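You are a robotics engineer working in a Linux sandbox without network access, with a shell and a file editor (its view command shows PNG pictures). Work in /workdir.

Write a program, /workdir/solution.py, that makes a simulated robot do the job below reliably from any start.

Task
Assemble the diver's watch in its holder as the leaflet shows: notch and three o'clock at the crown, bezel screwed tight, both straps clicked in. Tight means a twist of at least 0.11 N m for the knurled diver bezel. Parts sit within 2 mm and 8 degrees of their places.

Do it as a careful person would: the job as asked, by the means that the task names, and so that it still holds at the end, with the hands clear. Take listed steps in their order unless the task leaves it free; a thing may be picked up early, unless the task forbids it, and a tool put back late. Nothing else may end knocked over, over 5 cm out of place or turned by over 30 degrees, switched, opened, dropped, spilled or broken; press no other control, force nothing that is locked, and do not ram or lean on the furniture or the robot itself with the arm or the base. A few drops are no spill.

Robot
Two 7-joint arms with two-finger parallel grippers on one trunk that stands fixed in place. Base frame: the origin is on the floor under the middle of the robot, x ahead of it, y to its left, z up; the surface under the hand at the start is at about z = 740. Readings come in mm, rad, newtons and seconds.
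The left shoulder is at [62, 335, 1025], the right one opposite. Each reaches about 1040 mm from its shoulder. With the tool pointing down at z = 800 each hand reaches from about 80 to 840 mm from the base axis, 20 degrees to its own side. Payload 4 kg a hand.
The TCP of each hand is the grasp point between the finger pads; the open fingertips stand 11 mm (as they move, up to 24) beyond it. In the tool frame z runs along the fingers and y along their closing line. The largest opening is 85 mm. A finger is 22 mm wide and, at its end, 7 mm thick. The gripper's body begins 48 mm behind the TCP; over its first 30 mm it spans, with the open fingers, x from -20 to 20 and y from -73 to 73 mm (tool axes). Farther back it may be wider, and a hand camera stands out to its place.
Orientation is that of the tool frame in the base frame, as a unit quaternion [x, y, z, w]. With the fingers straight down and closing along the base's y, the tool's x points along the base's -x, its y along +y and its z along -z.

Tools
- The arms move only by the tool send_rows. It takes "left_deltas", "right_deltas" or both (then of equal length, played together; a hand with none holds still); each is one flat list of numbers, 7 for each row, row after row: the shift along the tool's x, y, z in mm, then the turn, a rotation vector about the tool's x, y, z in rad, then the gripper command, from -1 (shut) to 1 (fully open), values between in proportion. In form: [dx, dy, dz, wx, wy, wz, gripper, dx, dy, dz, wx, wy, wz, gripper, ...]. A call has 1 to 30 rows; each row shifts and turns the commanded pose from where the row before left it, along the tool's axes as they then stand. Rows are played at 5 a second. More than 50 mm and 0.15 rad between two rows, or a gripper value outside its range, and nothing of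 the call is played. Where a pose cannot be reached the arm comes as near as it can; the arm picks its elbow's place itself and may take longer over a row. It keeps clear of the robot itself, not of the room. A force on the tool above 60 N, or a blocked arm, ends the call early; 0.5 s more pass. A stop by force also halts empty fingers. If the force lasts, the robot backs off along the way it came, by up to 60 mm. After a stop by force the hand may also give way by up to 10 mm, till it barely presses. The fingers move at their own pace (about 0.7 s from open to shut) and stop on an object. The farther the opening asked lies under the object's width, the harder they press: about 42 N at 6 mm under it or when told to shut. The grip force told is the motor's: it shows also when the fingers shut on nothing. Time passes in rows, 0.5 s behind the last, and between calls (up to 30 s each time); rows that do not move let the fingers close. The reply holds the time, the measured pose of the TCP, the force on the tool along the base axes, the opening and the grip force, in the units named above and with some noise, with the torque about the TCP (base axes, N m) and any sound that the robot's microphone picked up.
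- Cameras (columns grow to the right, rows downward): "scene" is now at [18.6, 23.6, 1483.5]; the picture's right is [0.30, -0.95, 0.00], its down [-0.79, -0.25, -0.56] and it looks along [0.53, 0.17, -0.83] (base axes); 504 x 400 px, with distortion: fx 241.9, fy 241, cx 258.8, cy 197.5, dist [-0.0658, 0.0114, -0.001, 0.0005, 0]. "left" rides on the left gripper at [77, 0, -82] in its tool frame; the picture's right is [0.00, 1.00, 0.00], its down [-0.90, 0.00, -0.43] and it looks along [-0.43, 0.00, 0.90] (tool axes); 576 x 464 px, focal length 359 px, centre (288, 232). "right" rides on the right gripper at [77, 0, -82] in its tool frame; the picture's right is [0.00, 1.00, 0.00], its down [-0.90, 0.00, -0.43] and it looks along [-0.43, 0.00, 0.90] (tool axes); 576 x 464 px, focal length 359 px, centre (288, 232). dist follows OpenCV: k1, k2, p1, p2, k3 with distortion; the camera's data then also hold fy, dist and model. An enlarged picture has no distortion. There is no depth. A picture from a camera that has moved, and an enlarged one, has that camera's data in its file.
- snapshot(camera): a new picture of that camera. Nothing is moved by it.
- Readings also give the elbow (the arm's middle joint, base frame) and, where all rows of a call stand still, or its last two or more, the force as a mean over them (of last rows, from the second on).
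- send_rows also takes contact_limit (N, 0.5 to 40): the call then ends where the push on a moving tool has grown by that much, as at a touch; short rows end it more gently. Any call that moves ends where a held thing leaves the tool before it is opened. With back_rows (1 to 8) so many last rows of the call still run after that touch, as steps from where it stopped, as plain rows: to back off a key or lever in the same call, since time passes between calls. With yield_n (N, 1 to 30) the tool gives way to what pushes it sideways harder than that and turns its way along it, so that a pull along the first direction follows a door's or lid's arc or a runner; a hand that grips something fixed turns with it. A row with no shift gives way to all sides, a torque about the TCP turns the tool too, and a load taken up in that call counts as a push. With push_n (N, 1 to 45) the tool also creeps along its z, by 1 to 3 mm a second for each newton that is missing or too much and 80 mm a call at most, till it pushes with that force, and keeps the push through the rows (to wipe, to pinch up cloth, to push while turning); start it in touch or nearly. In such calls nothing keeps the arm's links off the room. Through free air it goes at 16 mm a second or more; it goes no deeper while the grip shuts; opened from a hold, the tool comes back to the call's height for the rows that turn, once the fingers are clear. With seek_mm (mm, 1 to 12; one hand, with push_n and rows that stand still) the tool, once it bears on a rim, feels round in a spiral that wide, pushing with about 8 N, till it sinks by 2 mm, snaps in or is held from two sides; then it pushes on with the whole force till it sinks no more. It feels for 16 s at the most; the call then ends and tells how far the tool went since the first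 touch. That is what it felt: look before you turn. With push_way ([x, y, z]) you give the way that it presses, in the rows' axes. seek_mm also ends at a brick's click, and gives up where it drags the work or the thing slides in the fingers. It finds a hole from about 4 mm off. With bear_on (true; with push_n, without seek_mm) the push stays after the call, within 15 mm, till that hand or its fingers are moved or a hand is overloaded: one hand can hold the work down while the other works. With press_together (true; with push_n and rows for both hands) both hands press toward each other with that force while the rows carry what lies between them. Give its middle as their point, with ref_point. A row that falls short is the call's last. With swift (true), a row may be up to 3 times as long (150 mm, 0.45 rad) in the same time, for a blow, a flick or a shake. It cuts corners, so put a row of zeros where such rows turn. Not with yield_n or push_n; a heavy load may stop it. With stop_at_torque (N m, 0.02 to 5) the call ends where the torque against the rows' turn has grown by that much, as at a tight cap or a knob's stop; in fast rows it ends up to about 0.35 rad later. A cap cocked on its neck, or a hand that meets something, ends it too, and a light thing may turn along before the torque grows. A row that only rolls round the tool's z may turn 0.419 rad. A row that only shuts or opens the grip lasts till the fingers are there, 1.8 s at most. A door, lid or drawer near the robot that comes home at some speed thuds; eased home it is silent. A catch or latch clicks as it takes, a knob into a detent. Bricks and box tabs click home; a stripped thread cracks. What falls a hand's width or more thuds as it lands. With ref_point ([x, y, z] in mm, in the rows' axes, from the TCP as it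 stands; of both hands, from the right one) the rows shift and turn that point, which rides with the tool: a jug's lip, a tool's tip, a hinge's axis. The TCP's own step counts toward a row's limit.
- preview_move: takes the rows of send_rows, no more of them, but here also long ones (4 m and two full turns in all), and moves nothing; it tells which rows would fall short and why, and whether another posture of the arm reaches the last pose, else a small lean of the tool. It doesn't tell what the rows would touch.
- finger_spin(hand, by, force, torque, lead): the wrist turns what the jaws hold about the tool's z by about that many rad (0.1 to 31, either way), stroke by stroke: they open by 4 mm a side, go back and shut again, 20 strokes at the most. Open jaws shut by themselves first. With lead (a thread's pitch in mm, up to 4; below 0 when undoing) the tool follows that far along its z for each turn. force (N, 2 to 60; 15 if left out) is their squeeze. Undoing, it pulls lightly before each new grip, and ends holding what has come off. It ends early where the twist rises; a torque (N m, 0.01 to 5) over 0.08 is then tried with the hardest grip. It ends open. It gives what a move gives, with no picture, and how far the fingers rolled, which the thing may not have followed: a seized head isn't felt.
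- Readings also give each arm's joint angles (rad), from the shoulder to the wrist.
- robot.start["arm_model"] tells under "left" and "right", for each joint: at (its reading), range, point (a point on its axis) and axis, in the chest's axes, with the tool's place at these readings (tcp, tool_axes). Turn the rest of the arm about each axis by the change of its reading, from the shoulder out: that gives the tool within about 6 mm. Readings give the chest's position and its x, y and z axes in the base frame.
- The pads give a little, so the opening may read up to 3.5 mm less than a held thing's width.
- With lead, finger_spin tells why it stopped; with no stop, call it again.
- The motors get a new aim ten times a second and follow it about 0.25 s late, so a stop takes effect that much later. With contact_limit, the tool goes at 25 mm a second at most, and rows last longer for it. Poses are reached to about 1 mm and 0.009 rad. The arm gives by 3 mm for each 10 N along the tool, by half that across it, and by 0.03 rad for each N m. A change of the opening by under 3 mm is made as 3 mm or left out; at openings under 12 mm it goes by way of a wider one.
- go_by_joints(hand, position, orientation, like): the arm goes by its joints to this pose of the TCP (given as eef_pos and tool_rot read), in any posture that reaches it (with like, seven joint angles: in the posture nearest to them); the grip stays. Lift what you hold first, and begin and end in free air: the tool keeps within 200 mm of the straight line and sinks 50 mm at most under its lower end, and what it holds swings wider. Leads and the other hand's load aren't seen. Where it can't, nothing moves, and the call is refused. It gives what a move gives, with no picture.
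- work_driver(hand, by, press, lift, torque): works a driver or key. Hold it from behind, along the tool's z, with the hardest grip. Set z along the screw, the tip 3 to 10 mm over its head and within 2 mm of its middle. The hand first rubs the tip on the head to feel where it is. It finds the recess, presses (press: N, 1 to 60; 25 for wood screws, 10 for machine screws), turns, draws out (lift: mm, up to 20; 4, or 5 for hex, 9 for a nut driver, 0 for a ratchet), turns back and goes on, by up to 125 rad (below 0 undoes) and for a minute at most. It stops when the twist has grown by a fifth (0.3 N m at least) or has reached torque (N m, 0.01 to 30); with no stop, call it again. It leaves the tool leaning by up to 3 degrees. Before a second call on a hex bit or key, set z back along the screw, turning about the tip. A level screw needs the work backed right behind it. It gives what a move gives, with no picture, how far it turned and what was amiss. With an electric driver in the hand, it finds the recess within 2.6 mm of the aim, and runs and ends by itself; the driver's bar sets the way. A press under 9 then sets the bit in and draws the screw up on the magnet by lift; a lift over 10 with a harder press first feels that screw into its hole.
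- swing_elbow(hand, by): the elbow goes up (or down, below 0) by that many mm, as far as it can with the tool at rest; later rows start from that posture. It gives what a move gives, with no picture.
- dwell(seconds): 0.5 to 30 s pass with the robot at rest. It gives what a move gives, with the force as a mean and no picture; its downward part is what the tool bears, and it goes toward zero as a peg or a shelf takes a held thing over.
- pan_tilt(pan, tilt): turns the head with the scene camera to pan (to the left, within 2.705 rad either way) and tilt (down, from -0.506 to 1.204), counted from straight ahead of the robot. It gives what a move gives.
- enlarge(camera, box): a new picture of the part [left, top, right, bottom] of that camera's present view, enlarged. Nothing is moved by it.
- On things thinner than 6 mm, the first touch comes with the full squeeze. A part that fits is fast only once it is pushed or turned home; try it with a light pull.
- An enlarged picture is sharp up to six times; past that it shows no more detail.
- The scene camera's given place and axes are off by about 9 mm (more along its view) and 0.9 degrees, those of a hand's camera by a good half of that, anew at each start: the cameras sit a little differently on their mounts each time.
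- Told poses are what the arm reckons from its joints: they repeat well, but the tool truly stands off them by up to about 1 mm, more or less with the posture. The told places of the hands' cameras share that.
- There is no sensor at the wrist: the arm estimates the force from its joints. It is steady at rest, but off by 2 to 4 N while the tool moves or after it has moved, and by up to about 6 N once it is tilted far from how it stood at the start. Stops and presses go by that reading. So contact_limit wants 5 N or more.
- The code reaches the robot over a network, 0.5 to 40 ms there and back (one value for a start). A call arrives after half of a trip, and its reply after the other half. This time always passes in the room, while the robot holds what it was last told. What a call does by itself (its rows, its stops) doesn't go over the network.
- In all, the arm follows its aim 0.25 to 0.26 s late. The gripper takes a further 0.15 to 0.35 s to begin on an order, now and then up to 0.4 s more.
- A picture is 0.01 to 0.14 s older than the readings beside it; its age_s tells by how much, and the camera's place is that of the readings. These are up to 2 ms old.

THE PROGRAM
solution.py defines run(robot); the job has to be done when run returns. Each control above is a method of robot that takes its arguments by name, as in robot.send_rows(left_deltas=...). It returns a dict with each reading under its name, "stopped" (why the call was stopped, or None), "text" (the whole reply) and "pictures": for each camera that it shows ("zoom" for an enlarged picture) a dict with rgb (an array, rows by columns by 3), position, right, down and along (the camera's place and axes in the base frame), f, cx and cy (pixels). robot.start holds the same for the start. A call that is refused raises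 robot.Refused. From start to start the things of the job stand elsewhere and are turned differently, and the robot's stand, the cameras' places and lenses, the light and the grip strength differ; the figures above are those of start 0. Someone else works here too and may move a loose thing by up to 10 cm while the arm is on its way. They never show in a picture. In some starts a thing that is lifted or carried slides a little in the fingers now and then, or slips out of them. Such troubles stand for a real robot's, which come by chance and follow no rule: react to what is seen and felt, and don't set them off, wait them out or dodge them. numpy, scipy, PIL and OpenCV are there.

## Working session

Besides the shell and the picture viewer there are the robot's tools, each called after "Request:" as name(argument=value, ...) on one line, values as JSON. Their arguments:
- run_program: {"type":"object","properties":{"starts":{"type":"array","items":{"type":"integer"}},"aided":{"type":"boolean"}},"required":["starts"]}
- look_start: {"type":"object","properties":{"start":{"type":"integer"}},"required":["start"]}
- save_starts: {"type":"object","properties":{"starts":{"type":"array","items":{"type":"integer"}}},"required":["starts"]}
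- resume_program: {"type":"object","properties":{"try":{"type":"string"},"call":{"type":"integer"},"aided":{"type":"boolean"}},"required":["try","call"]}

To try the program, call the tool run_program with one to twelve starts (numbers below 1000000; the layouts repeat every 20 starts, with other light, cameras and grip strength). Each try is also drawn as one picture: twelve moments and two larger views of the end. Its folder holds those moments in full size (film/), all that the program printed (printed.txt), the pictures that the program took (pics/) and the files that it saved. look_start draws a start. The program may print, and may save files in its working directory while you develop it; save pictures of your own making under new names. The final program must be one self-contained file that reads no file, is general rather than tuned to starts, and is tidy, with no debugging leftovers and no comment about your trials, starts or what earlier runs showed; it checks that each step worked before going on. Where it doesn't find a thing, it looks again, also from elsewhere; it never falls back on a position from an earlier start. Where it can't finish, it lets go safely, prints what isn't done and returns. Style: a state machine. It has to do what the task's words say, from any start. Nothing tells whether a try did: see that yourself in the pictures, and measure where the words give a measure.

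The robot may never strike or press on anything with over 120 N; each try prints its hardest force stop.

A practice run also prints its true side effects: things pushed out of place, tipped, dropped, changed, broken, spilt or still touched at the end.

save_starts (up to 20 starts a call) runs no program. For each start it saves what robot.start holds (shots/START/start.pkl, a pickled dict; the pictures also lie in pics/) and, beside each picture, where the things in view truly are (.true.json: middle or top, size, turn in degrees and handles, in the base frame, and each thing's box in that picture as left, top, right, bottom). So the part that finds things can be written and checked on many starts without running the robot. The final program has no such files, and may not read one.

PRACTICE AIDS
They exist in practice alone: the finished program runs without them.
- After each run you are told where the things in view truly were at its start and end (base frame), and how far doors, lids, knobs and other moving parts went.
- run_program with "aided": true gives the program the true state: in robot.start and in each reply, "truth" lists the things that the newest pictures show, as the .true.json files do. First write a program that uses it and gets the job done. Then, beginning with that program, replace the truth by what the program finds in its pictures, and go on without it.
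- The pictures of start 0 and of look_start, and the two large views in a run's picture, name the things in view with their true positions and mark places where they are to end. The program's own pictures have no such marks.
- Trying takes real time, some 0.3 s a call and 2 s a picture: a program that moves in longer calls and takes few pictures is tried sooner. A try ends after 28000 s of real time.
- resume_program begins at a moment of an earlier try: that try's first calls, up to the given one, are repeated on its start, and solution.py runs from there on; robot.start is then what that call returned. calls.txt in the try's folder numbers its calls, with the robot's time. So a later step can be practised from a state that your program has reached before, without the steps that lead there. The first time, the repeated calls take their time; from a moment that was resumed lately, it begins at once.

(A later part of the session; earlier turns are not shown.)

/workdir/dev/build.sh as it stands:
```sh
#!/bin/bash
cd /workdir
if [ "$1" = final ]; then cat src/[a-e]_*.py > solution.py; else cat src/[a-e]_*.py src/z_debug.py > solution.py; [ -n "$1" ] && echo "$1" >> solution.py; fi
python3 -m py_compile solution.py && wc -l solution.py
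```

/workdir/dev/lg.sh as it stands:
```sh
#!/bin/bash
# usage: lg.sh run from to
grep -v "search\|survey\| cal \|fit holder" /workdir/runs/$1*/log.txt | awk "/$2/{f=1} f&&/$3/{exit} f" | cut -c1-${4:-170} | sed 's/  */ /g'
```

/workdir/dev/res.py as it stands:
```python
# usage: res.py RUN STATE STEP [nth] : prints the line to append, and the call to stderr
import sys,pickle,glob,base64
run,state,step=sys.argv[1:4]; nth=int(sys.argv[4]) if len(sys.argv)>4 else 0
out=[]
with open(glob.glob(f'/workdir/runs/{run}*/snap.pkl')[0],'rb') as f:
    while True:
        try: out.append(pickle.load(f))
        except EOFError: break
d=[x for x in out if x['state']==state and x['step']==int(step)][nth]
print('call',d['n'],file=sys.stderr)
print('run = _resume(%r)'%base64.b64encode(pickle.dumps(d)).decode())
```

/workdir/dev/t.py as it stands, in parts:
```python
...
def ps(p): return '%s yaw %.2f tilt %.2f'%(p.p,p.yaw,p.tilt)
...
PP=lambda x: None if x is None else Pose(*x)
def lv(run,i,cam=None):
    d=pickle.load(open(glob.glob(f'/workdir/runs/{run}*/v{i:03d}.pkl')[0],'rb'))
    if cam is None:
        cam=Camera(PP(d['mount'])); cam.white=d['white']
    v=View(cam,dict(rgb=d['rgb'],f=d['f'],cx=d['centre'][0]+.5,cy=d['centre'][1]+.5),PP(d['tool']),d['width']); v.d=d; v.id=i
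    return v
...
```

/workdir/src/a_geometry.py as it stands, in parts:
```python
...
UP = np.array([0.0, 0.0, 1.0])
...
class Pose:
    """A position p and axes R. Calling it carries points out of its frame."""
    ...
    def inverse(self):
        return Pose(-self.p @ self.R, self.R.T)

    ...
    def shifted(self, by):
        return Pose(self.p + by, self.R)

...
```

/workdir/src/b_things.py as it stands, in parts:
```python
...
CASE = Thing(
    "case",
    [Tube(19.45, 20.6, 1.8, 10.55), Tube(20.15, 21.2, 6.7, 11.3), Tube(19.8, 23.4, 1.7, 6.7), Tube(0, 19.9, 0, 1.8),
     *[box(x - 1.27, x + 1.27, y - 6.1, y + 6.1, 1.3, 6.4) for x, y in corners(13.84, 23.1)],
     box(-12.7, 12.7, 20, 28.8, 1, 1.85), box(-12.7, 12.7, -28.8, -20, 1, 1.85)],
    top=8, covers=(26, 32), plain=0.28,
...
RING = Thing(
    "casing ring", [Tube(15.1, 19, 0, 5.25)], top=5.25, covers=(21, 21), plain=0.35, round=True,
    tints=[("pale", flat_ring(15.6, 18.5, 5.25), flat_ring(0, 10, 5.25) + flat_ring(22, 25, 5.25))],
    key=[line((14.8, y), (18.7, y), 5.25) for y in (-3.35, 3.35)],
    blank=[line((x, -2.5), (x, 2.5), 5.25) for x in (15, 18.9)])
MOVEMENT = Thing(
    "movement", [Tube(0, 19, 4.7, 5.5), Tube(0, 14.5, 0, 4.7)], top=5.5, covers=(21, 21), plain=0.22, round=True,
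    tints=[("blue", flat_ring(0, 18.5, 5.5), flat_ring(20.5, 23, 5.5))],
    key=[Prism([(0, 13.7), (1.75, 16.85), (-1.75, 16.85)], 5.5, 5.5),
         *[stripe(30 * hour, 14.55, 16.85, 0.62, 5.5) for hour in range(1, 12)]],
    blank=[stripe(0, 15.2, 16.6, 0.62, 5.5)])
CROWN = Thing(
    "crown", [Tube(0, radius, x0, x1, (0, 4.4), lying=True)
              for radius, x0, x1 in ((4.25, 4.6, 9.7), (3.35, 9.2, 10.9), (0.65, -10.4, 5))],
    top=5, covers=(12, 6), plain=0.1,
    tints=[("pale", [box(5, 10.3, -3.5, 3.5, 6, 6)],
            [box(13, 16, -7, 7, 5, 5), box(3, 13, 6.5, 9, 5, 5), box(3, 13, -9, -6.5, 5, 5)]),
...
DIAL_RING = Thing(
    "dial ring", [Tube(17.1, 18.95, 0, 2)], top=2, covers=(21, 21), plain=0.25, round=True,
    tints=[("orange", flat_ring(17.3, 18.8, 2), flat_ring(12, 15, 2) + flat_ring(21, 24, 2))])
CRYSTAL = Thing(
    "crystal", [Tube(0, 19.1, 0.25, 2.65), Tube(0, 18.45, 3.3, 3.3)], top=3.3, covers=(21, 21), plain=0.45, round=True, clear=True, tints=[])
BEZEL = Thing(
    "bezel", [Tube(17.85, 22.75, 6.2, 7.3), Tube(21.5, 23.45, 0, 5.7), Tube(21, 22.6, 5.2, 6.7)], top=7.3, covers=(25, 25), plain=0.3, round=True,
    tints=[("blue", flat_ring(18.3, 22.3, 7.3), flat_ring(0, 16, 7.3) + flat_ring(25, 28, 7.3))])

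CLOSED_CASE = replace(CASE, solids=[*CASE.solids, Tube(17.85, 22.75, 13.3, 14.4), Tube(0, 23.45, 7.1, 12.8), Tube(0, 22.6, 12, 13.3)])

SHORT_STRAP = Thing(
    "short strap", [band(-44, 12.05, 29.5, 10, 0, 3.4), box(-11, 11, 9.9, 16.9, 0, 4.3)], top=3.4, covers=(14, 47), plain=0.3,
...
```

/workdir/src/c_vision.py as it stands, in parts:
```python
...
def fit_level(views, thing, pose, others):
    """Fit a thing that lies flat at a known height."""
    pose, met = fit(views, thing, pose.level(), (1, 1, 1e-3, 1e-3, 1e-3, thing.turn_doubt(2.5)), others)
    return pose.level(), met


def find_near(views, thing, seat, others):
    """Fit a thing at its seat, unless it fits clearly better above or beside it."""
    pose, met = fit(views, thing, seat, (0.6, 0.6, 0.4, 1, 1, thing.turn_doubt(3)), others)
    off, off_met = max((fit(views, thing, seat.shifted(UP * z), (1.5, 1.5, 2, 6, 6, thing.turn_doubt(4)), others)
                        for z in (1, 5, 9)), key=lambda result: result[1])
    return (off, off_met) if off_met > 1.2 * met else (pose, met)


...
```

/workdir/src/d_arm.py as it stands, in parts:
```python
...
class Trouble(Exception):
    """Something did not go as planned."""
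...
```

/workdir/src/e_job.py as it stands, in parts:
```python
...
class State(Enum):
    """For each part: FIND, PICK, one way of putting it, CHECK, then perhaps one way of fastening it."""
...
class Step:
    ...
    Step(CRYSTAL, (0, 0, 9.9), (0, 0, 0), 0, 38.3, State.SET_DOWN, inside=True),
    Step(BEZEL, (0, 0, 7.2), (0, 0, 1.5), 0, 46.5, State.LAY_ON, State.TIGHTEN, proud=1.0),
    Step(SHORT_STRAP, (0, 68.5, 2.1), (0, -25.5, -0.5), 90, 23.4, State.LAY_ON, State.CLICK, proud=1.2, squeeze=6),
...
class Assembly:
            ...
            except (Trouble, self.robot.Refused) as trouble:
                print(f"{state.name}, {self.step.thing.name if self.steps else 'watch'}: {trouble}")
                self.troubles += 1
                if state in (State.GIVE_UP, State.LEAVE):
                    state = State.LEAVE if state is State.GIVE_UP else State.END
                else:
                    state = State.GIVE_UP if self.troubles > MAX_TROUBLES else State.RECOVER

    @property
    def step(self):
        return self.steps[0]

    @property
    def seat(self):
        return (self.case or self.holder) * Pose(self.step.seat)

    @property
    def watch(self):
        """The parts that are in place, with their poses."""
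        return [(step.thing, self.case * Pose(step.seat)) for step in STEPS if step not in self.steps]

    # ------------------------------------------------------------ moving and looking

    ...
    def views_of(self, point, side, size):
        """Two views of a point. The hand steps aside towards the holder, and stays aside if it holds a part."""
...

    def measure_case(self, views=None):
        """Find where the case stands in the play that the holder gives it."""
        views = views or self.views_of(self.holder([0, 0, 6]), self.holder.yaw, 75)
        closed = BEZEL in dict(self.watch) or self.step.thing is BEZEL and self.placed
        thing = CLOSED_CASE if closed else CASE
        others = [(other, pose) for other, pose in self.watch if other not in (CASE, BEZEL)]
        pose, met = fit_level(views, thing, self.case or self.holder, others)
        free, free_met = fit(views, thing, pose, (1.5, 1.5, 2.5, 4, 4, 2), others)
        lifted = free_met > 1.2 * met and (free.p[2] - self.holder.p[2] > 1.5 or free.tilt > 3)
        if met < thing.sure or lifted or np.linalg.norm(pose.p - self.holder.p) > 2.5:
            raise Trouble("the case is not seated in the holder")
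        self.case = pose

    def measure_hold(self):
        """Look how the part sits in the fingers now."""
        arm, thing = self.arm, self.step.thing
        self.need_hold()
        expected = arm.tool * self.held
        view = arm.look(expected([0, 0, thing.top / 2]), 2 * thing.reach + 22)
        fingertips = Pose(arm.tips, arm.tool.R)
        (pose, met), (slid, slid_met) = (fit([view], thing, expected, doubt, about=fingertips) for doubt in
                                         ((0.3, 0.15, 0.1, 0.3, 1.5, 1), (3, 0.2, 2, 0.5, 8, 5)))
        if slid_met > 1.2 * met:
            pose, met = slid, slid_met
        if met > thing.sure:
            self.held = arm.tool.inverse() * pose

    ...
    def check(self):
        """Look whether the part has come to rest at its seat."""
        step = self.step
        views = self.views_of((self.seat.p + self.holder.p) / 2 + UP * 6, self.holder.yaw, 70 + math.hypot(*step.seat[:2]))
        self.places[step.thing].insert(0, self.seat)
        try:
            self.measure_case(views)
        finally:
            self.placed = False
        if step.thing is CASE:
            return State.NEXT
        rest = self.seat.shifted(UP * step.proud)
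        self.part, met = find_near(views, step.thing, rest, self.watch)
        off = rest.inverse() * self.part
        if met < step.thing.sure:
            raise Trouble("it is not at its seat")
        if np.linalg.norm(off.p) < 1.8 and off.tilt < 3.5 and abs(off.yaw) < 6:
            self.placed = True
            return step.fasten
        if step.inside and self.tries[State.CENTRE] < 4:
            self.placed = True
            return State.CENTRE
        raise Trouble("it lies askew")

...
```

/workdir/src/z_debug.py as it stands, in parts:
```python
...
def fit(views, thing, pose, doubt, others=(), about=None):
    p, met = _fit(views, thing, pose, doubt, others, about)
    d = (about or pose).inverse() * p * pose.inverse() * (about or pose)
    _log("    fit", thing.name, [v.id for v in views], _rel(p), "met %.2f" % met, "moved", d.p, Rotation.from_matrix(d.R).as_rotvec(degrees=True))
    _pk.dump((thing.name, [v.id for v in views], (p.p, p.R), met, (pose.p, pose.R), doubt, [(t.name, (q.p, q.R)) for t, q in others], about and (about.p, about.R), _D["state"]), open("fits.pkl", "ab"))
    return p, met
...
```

```bash
cd /workdir; dev/lg.sh 032_start0 "^FIND bezel" "^RECOVER" | cut -c1-170; echo; dev/lg.sh 032_start3 "^FIND crown" "^LEAVE" | grep -v "T [^s]" | cut -c1-170 | head -80
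```

```text
FIND bezel call 235 t 284 cpu 38 w 84.8/0.0 
 fit bezel [45, 46] [167.11 74.8 -5.36] yaw -0.0 tilt 0.5 met 0.60 moved [-0.27 -0.13 -0.36] [-0.31 0.43 -0. ]
 fit bezel [45, 46] [167.2 74.82 -5.18] yaw -0.0 tilt 0.0 met 0.58 moved [ 0.09 0.02 -0. ] [-0. 0. -0.]
PICK bezel call 239 t 288 cpu 39 w 84.8/0.1 
 land 6 [0.01 0.34 0.35] F [-0.1 0.2 0.1]
LAY_ON bezel call 249 t 301 cpu 39 w 46.8/20.3 
 . 250 tips [167.45 74.73 21.02] b 0.5 F [-0.3 -0.1 -0.8] Mz -0.02 w 46.8 19.9
 T knurled diver bezel [594.0, -13.0, 787.0] -99.0 0 [783.0, 790.0]
 . 251 tips [-0.96 -1.66 22.92] b 0.5 F [ 0.5 0.5 -0.4] Mz -0.2 w 46.8 20.0
 T knurled diver bezel [518.0, 156.0, 789.0] -99.0 0 [785.0, 792.0]
 fit bezel [47] [-0.69 -1.51 20.9 ] yaw 0.0 tilt 0.3 met 0.53 moved [-0.06 -0.15 0.02] [-0.21 -0.31 -0.03]
 fit bezel [47] [-0.75 -1.51 20.81] yaw 0.4 tilt 0.5 met 0.54 moved [-0.12 -0.14 0.1 ] [-0.35 -0.44 -0.45]
 . 253 tips [-0.56 -1.46 19.82] b 0.5 F [0.6 0.3 0.5] Mz -0.2 w 46.8 20.0
 T knurled diver bezel [519.0, 155.0, 786.0] -99.0 0 [782.0, 789.0]
 . 254 tips [-0.26 -1.26 15.12] b 0.5 F [-0.4 -0. 1.1] Mz -0.15 w 46.8 20.1
 T knurled diver bezel [519.0, 155.0, 781.0] -99.0 0 [777.0, 785.0]
 . 255 tips [-1.37 -0.76 15.32] b 0.5 F [-0.7 0.6 0.8] Mz -0.19 w 46.8 20.5
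 T knurled diver bezel [519.0, 156.0, 781.0] -99.0 0 [777.0, 785.0]
 . 256 tips [-1.27 -0.86 15.32] b 0.5 F [-0.5 0.8 0.6] Mz -0.14 w 46.8 20.3
 T knurled diver bezel [519.0, 156.0, 781.0] -99.0 0 [778.0, 785.0]
 . 257 tips [-1.27 -0.36 14.92] b 0.5 F [-0.7 0.1 0.4] Mz -0.09 w 46.8 19.9
 T knurled diver bezel [520.0, 156.0, 781.0] -99.0 0 [777.0, 784.0]
 land 4 [-0.15 0.02 -0.3 ] F [0.1 0.7 0.4]
 . 258 tips [-1.27 -0.36 14.92] b 0.5 F [-0.72 -0.01 0.36] Mz -0.1 w 46.8 20.3
 T knurled diver bezel [520.0, 156.0, 781.0] -99.0 0 [777.0, 785.0]
 . 259 tips [-1.07 -0.56 12.82] b 0.5 F [0.3 0.12 0.67] Mz -0.1 w 46.8 20.2
 T knurled diver bezel [520.0, 156.0, 779.0] -99.0 0 [775.0, 782.0]
 . 260 tips [-0.97 -0.26 10.32] b 0.5 F [0.7 1.18 0.06] Mz -0.08 w 46.8 20.4
 T steel diver case [520.0, 156.0, 770.0] -91.0 0 [764.0, 776.0]
 T notched casing ring [520.0, 156.0, 769.0] -89.0 0 [766.0, 771.0]
 T stemmed diver crown [519.0, 136.0, 769.0] -90.0 9 [763.0, 774.0]
 T orange dial ring [520.0, 156.0, 773.0] -101.0 0 [772.0, 774.0]
 T thick diver crystal [519.0, 155.0, 776.0] -99.0 0 [774.0, 778.0]
 T knurled diver bezel [520.0, 156.0, 776.0] -99.0 0 [773.0, 780.0]
 . 261 tips [-0.97 -0.06 10.02] b 0.5 F [0.27 0.38 4. ] Mz -0.07 w 46.8 20.7
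 T steel diver case [520.0, 156.0, 770.0] -91.0 0 [764.0, 775.0]
 T notched casing ring [520.0, 156.0, 768.0] -89.0 0 [766.0, 771.0]
 T stemmed diver crown [519.0, 136.0, 768.0] -90.0 9 [763.0, 774.0]
 T thick diver crystal [520.0, 155.0, 776.0] -99.0 0 [774.0, 777.0]
 T knurled diver bezel [520.0, 156.0, 776.0] -99.0 0 [772.0, 780.0]
 . 262 tips [-0.97 -0.06 10.02] b 0.5 F [0.7 1.1 1. ] Mz -0.08 w 46.8 20.7
 . 263 tips [-0.88 -0.13 11.4 ] b 0.4 F [0.42 1.3 1.06] Mz -0.07 w 54.3 0.1
 T stemmed diver crown [519.0, 136.0, 768.0] -89.0 9 [763.0, 774.0]
 T thick diver crystal [519.0, 155.0, 776.0] -99.0 0 [774.0, 777.0]
CHECK bezel call 263 t 316 cpu 39 w 54.3/0.1 
 fit case [48, 49] [-0.51 -0.42 0. ] yaw -0.5 tilt 0.0 met 0.39 moved [ 0.44 -0.35 0. ] [ 0. -0. 0.13]
 fit case [48, 49] [-0.21 -0.01 1.54] yaw -0.7 tilt 0.8 met 0.50 moved [0.3 0.41 1.54] [ 0.78 -0.31 -0.13]
 TROUBLE Trouble('the case is not seated in the holder')

FIND crown call 127 t 170 cpu 31 w 85.2/0.0 
 fit crown [30, 31] [122.6 87.45 -5.05] yaw -11.8 tilt 0.6 met 0.48 moved [-0.29 0.13 -0.89] [-0.09 -0.56 0.44]
 fit crown [30, 31] [122.54 87.46 -5.03] yaw -11.7 tilt 0.0 met 0.47 moved [-0.07 0. -0. ] [-0. -0. 0.05]
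PICK crown call 131 t 174 cpu 32 w 85.2/0.1 
 land 7 [ 0.28 0.29 -0.02] F [ 0.4 -1.4 -1.2]
 T stemmed diver crown [608.0, 33.0, 763.0] -101.0 0 [759.0, 768.0]
SLIDE_IN crown call 142 t 189 cpu 32 w 8.4/24.9 
 . 143 tips [137.6 83.7 21.45] b -11.5 F [ 0.8 0.8 -3.2] Mz -0.23 w 8.4 23.9
 T stemmed diver crown [607.0, 33.0, 788.0] -101.0 0 [784.0, 792.0]
 . 144 tips [52.08 0.88 23.05] b 1.6 F [ 2.01 1.49 -1.3 ] Mz -0.15 w 8.4 23.7
 T stemmed diver crown [521.0, 119.0, 790.0] -88.0 1 [785.0, 794.0]
 T stemmed diver crown [521.0, 118.0, 790.0] -88.0 1 [786.0, 794.0]
 fit crown [32] [36.06 0.36 21.46] yaw 1.6 tilt 0.3 met 0.66 moved [-0.14 0.07 -0.01] [ 0.01 0.11 -0.29]
 fit crown [32] [36.24 0.35 21.65] yaw 1.6 tilt 0.4 met 0.66 moved [ 0.04 0.09 -0.28] [ 0.03 0.35 -0.27]
 . 146 tips [55.95 1.03 1.85] b 1.1 F [0.2 0.7 0.3] Mz 0.02 w 8.4 24.3
 T stemmed diver crown [521.0, 115.0, 769.0] -89.0 1 [764.0, 773.0]
 . 147 tips [52.44 0.44 1.85] b 1.1 F [ 2.2 0.09 -0.9 ] Mz -0.09 w 8.4 24.1
 T stemmed diver crown [520.0, 118.0, 769.0] -89.0 1 [764.0, 773.0]
 . 148 tips [53.55 0.84 2.05] b 1.1 F [ 2.3 0.09 -1.3 ] Mz -0.08 w 8.4 24.1
 T stemmed diver crown [521.0, 117.0, 769.0] -89.0 1 [764.0, 773.0]
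 . 149 tips [53.25 0.84 2.15] b 1.1 F [ 2.2 -0.41 -1.4 ] Mz -0.09 w 8.4 23.9
 T stemmed diver crown [521.0, 118.0, 769.0] -89.0 1 [765.0, 773.0]
 land 3 [-0.08 -0.26 0.38] F [-0.4 -2.2 -1.4]
 . 150 tips [53.24 0.74 1.95] b 1.1 F [ 2.16 -0.4 -1.43] Mz -0.1 w 8.4 24.0
 T stemmed diver crown [520.0, 118.0, 769.0] -89.0 1 [764.0, 773.0]
 . 151 tips [50.85 1.15 1.85] b 1.1 F [ 2.2 0.11 -0.9 ] Mz -0.15 w 8.4 24.2
 T stemmed diver crown [521.0, 120.0, 769.0] -89.0 1 [765.0, 773.0]
 . 152 tips [48.45 1.16 2.05] b 1.1 F [ 2.44 -0.23 -0.99] Mz -0.22 w 8.4 24.3
 T steel diver case [520.0, 155.0, 770.0] -89.0 0 [764.0, 775.0]
 T stemmed diver crown [521.0, 123.0, 769.0] -89.0 1 [764.0, 773.0]
 . 153 tips [46.54 0.16 1.85] b 1.1 F [ 2.96 -0.19 -1.77] Mz -0.14 w 8.4 24.3
 T stemmed diver crown [520.0, 124.0, 769.0] -89.0 1 [764.0, 773.0]
 . 154 tips [43.75 0.77 2.05] b 1.1 F [ 2.99 -0.5 -1.84] Mz -0.14 w 8.4 24.3
 T stemmed diver crown [520.0, 127.0, 769.0] -89.0 1 [764.0, 773.0]
 . 155 tips [41.75 1.05 1.95] b 1.1 F [ 2.33 -0.36 -1.9 ] Mz -0.09 w 8.4 24.1
 T stemmed diver crown [521.0, 129.0, 769.0] -89.0 1 [765.0, 773.0]
 . 156 tips [39.05 0.79 1.85] b 1.1 F [ 2.37 -0.3 -1.41] Mz 0.0 w 8.4 24.4
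 T stemmed diver crown [521.0, 132.0, 769.0] -89.0 1 [764.0, 773.0]
 . 157 tips [36.75 0.8 2.05] b 1.1 F [ 2.88 -0.23 -1.28] Mz -0.08 w 8.4 24.1
 T stemmed diver crown [521.0, 134.0, 769.0] -89.0 1 [765.0, 773.0]
 . 158 tips [34.84 0.17 2.15] b 1.1 F [ 2.66 -0.02 -1.53] Mz -0.1 w 8.4 23.3
 T stemmed diver crown [520.0, 136.0, 769.0] -89.0 1 [765.0, 773.0]
 . 159 tips [33.91 0.48 2.35] b 1.0 F [ 4.69 0.3 -1.43] Mz -0.12 w 8.4 24.2
 T steel diver case [520.0, 156.0, 770.0] -90.0 0 [764.0, 776.0]
 T stemmed diver crown [520.0, 137.0, 769.0] -89.0 1 [765.0, 773.0]
 . 160 tips [33.91 0.34 2.65] b 0.9 F [ 7.31 0.7 -1.65] Mz -0.13 w 8.4 24.6
 . 161 tips [33.88 0.24 2.45] b 1.1 F [ 3.4 -0.21 -1.4 ] Mz -0.1 w 8.4 24.5
 . 162 tips [33.88 0.24 2.5 ] b 1.1 F [ 2.43 -0.29 -1.12] Mz -0.14 w 16.4 0.2
 T steel diver case [520.0, 156.0, 770.0] -90.0 0 [764.0, 775.0]
 T stemmed diver crown [520.0, 136.0, 768.0] -89.0 5 [763.0, 774.0]
CHECK crown call 162 t 212 cpu 32 w 16.4/0.2 
 fit case [33, 34] [-1.24 -0.09 0. ] yaw -0.1 tilt 0.0 met 0.39 moved [-1.3 0.07 0. ] [-0. 0. -1.18]
 fit case [33, 34] [-0.97 -0.14 0.62] yaw -0.1 tilt 0.3 met 0.49 moved [ 0.27 -0.05 0.62] [0.23 0.15 0.05]
 fit crown [33, 34] [18.62 -0.1 0.12] yaw 1.3 tilt 0.6 met 0.27 moved [ 0.46 0.03 -0.08] [-0.01 0.63 1.42]
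 fit crown [33, 34] [18.26 0.45 0.57] yaw -0.2 tilt 4.4 met 0.33 moved [ 0.1 0.58 -0.63] [-0.71 4.35 -0.06]
 fit crown [33, 34] [18.36 -0.01 0.99] yaw 0.7 tilt 4.9 met 0.33 moved [ 0.2 0.12 -4.21] [-0.15 4.94 0.8 ]
 fit crown [33, 34] [19.17 -0.5 8.89] yaw 1.2 tilt 3.7 met 0.16 moved [ 1.01 -0.37 -0.31] [ 0.45 -3.65 1.33]
 TROUBLE Trouble('it lies askew')
RECOVER crown call 167 t 216 cpu 33 w 84.8/0.1 
FIND crown call 168 t 218 cpu 33 w 84.8/0.1 
 fit crown [39, 40] [-4.54 87.29 -7.07] yaw 73.6 tilt 0.4 met 0.09 moved [ 0.15 -0.04 0.8 ] [ 0.03 -0.36 -1.23]
 fit crown [49, 50] [ -5.16 -117.57 -7.95] yaw -74.2 tilt 0.7 met 0.09 moved [-0.06 -0.2 0.48] [ 0.13 -0.64 1.05]
 fit crown [51, 52] [ 2.98 87.68 0.19] yaw 105.5 tilt 0.2 met 0.08 moved [-0.14 -0.06 -0.07] [0.04 0.19 0.74]
 fit crown [51, 52] [ 2.96 87.33 0.62] yaw 105.4 tilt 0.2 met 0.08 moved [-0.47 -0.07 -0.32] [0.05 0.21 0.59]
 fit crown [77, 78] [-4.54 87.51 -6.56] yaw 73.8 tilt 0.4 met 0.08 moved [0.08 0.11 0.5 ] [-0.08 -0.41 -1. ]
 fit crown [97, 98] [ 4.14 -117.13 -7.43] yaw -105.9 tilt 1.0 met 0.09 moved [-0.02 0.05 -0.41] [-0.03 1.01 -0.68]
GIVE_UP crown call 326 t 448 cpu 85 w 84.8/0.1 
```

```bash
cd /workdir; cat > /tmp/e.py <<'E'
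exec(open('/workdir/dev/t.py').read())
SEATS={CASE:(0,0,0),RING:(0,0,2),MOVEMENT:(0,0,2.2),CROWN:(19.4,0,.2),DIAL_RING:(0,0,7.8),CRYSTAL:(0,0,9.9),BEZEL:(0,0,7.2)}
for run,ids,pr in (('032_start0',(48,49),1.2),('031',(54,55),1.2),('031',(56,57),0),('031',(58,59),0)):
    vs=[lv(run,i) for i in ids]; d=vs[0].d; H=PP(d['holder']); C=PP(d['case'])
    print(run,ids,d['state'],d['truth'].get('steel diver case'),d['truth'].get('knurled diver bezel'))
    others=[(t,C*Pose(s).shifted(UP*(pr if t is BEZEL else 0))) for t,s in SEATS.items() if t is not CASE]
    p,m=fit_level(vs,CASE,C,others); print('  case',ps(H.inverse()*p),m)
    q,m=fit(vs,CASE,p,(1.5,1.5,2.5,4,4,2),others); print('  free',ps(H.inverse()*q),m)
    q,m=find_near(vs,BEZEL,p*Pose((0,0,7.2+pr)),[(CASE,p)]); print('  bezel',ps(H.inverse()*q),m)
    q,m=fit_level(vs,CLOSED_CASE,p,others[:-1]); print('  closed',ps(H.inverse()*q),m)
E
python3 /tmp/e.py
```

```text
032_start0 (48, 49) CHECK ([520.0, 156.0, 770.0], -91.0, 0, [764.0, 775.0]) ([520.0, 156.0, 776.0], -99.0, 0, [772.0, 780.0])
  case [-0.84 -0.27  0.  ] yaw -1.02 tilt 0.00 0.4522556328409913
  free [-0.33 -0.11  0.89] yaw -0.60 tilt 1.01 0.5468500408878834
  bezel [-0.27 -0.08  8.74] yaw -1.02 tilt 0.85 0.528820093960339
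  closed [-0.51 -0.42  0.  ] yaw -0.52 tilt 0.00 0.3921762678129271
031 (54, 55) CHECK ([520.0, 155.0, 770.0], -91.0, 0, [764.0, 775.0]) ([520.0, 155.0, 776.0], -100.0, 0, [772.0, 780.0])
  case [-0.49 -0.31  0.  ] yaw -1.04 tilt 0.00 0.47056184787687183
  free [-0.01 -0.15  0.82] yaw -1.34 tilt 0.62 0.5242945087360854
  bezel [-0.35 -0.23  8.43] yaw -1.04 tilt 0.61 0.5687170222099518
  closed [-0.61 -0.4   0.  ] yaw -1.28 tilt 0.00 0.41296633988392795
031 (56, 57) SQUARE ([520.0, 156.0, 770.0], -89.0, 0, [764.0, 775.0]) ([520.0, 156.0, 775.0], -127.0, 0, [771.0, 778.0])
  case [-0.98 -0.53  0.  ] yaw 0.83 tilt 0.00 0.5096608282143643
  free [-0.8  -0.58  0.41] yaw 1.17 tilt 1.02 0.4980980438335166
  bezel [-0.84 -0.73  6.65] yaw 0.83 tilt 0.31 0.5882207927556861
  closed [-0.78 -0.58  0.  ] yaw 1.05 tilt 0.00 0.4840670967200361
031 (58, 59) SQUARE ([520.0, 156.0, 770.0], -90.0, 0, [764.0, 775.0]) ([520.0, 156.0, 775.0], -128.0, 0, [771.0, 778.0])
  case [-0.68 -0.63  0.  ] yaw -0.20 tilt 0.00 0.48173027719029304
  free [-0.45 -0.58  0.52] yaw 0.07 tilt 0.50 0.519458707500724
  bezel [-0.48 -0.63  6.81] yaw -0.20 tilt 0.65 0.5608398347008119
  closed [-0.57 -0.62  0.  ] yaw -0.04 tilt 0.00 0.4892009129872618
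```

```bash
cd /workdir; python3 - <<'E'
p='src/b_things.py'; s=open(p).read()
i=s.index('CLOSED_CASE ='); j=s.index('SHORT_STRAP =')
s=s[:i]+s[j:]
open(p,'w').write(s)
p='src/e_job.py'; s=open(p).read()
old=s[s.index('    def measure_case('):s.index('    def measure_hold(')]
new='''    def measure_case(self, views=None):
        """Find where the case stands in the play that the holder gives it."""
        views = views or self.views_of(self.holder([0, 0, 6]), self.holder.yaw, 75)
        others = self.watch[1:] + ([(self.step.thing, self.rest)] if self.placed and self.case else [])
        pose, met = fit_level(views, CASE, self.case or self.holder, others)
        free, free_met = fit(views, CASE, pose, (1.5, 1.5, 2.5, 4, 4, 2), others)
        lifted = free_met > 1.25 * met and (free.p[2] - self.holder.p[2] > 2.2 or free.tilt > 3.5)
        if met < CASE.sure or lifted or np.linalg.norm(pose.p - self.holder.p) > 2.5:
            raise Trouble("the case is not seated in the holder")
        self.case = pose

'''
s=s.replace(old,new)
s=s.replace('''    @property
    def watch(self):''','''    @property
    def rest(self):
        """Where the part lies once it is let go, before it is fastened."""
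        return self.seat.shifted(UP * self.step.proud)

    @property
    def watch(self):''')
s=s.replace('''        rest = self.seat.shifted(UP * step.proud)
        self.part, met = find_near(views, step.thing, rest, self.watch)
        off = rest.inverse() * self.part
''','''        self.part, met = find_near(views, step.thing, self.rest, self.watch)
        off = self.rest.inverse() * self.part
''')
s=s.replace("off.tilt < 3.5 and","off.tilt < (12 if step.thing is CROWN else 3.5) and")
s=s.replace("Step(BEZEL, (0, 0, 7.2), (0, 0, 1.5), 0, 46.5, State.LAY_ON, State.TIGHTEN, proud=1.0)","Step(BEZEL, (0, 0, 6.9), (0, 0, 1.5), 0, 46.5, State.LAY_ON, State.TIGHTEN, proud=1.5)")
open(p,'w').write(s)
E
dev/build.sh "$(python3 dev/res.py 032_start0 CHECK 6)"
```

```text
1444 solution.pycall 263
```

Request:
resume_program(try="032_start0", call=263, aided=true)

```text
start 0: the program ran to its end; ended at 604 s after 194 calls; force stops 0; side effects: none; picture: runs/033_start0/film.png
truly, at the start (base frame, mm): steel diver case middle [610.0, 238.0, 765.0], turned -101.0 degrees; notched casing ring middle [586.0, 318.0, 761.0], turned -101.0 degrees; blue dial movement middle [518.0, 255.0, 763.0], turned -101.0 degrees; stemmed diver crown middle [607.0, 64.0, 763.0], turned -99.0 degrees; orange dial ring middle [478.0, 338.0, 760.0], turned -101.0 degrees; knurled diver bezel middle [595.0, -12.0, 763.0], turned -99.0 degrees; short diver strap middle [470.0, 81.0, 762.0], turned -99.0 degrees; long diver strap middle [456.0, 10.0, 761.0], turned -99.0 degrees; case parts board middle [530.0, 290.0, 750.0], turned -101.0 degrees; strap parts board middle [507.0, 38.0, 752.0], turned -99.0 degrees; clock battery middle [407.0, -227.0, 761.0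], turned -90.0 degrees; blue dial pan middle [570.0, -330.0, 760.0], turned -90.0 degrees; rubber shaft washer middle [407.0, -305.0, 760.0], turned -90.0 degrees; dial rest middle [570.0, -330.0, 746.0], turned -90.0 degrees; leaflet middle [833.0, 199.0, 873.0], turned -95.0 degrees; washer board middle [407.0, -315.0, 750.0], turned -90.0 degrees
truly, at the end (base frame, mm): steel diver case middle [521.0, 155.0, 770.0], turned -88.0 degrees; notched casing ring middle [521.0, 155.0, 768.0], turned -87.0 degrees; blue dial movement middle [521.0, 155.0, 769.0], turned -89.0 degrees; stemmed diver crown middle [522.0, 136.0, 768.0], turned -89.0 degrees; orange dial ring middle [521.0, 155.0, 773.0], turned -99.0 degrees; thick diver crystal middle [521.0, 155.0, 775.0], turned -99.0 degrees; knurled diver bezel middle [521.0, 155.0, 775.0], turned -127.0 degrees; short diver strap middle [590.0, 158.0, 769.0], turned -88.0 degrees; long diver strap middle [439.0, 153.0, 768.0], turned -88.0 degrees; strap parts board middle [507.0, 38.0, 752.0], turned -99.0 degrees; case parts board middle [530.0, 290.0, 750.0], turned -101.0 degrees; blue dial pan middle [570.0, -330.0, 760.0], turned -90.0 degrees; dial rest middle [570.0, -330.0, 746.0], turned -90.0 degrees; brass shaft washer middle [407.0, -360.0, 760.0], turned -90.0 degrees; rubber shaft washer middle [407.0, -305.0, 760.0], turned -90.0 degrees; knurled shaft nut middle [407.0, -415.0, 762.0], turned -90.0 degrees
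```

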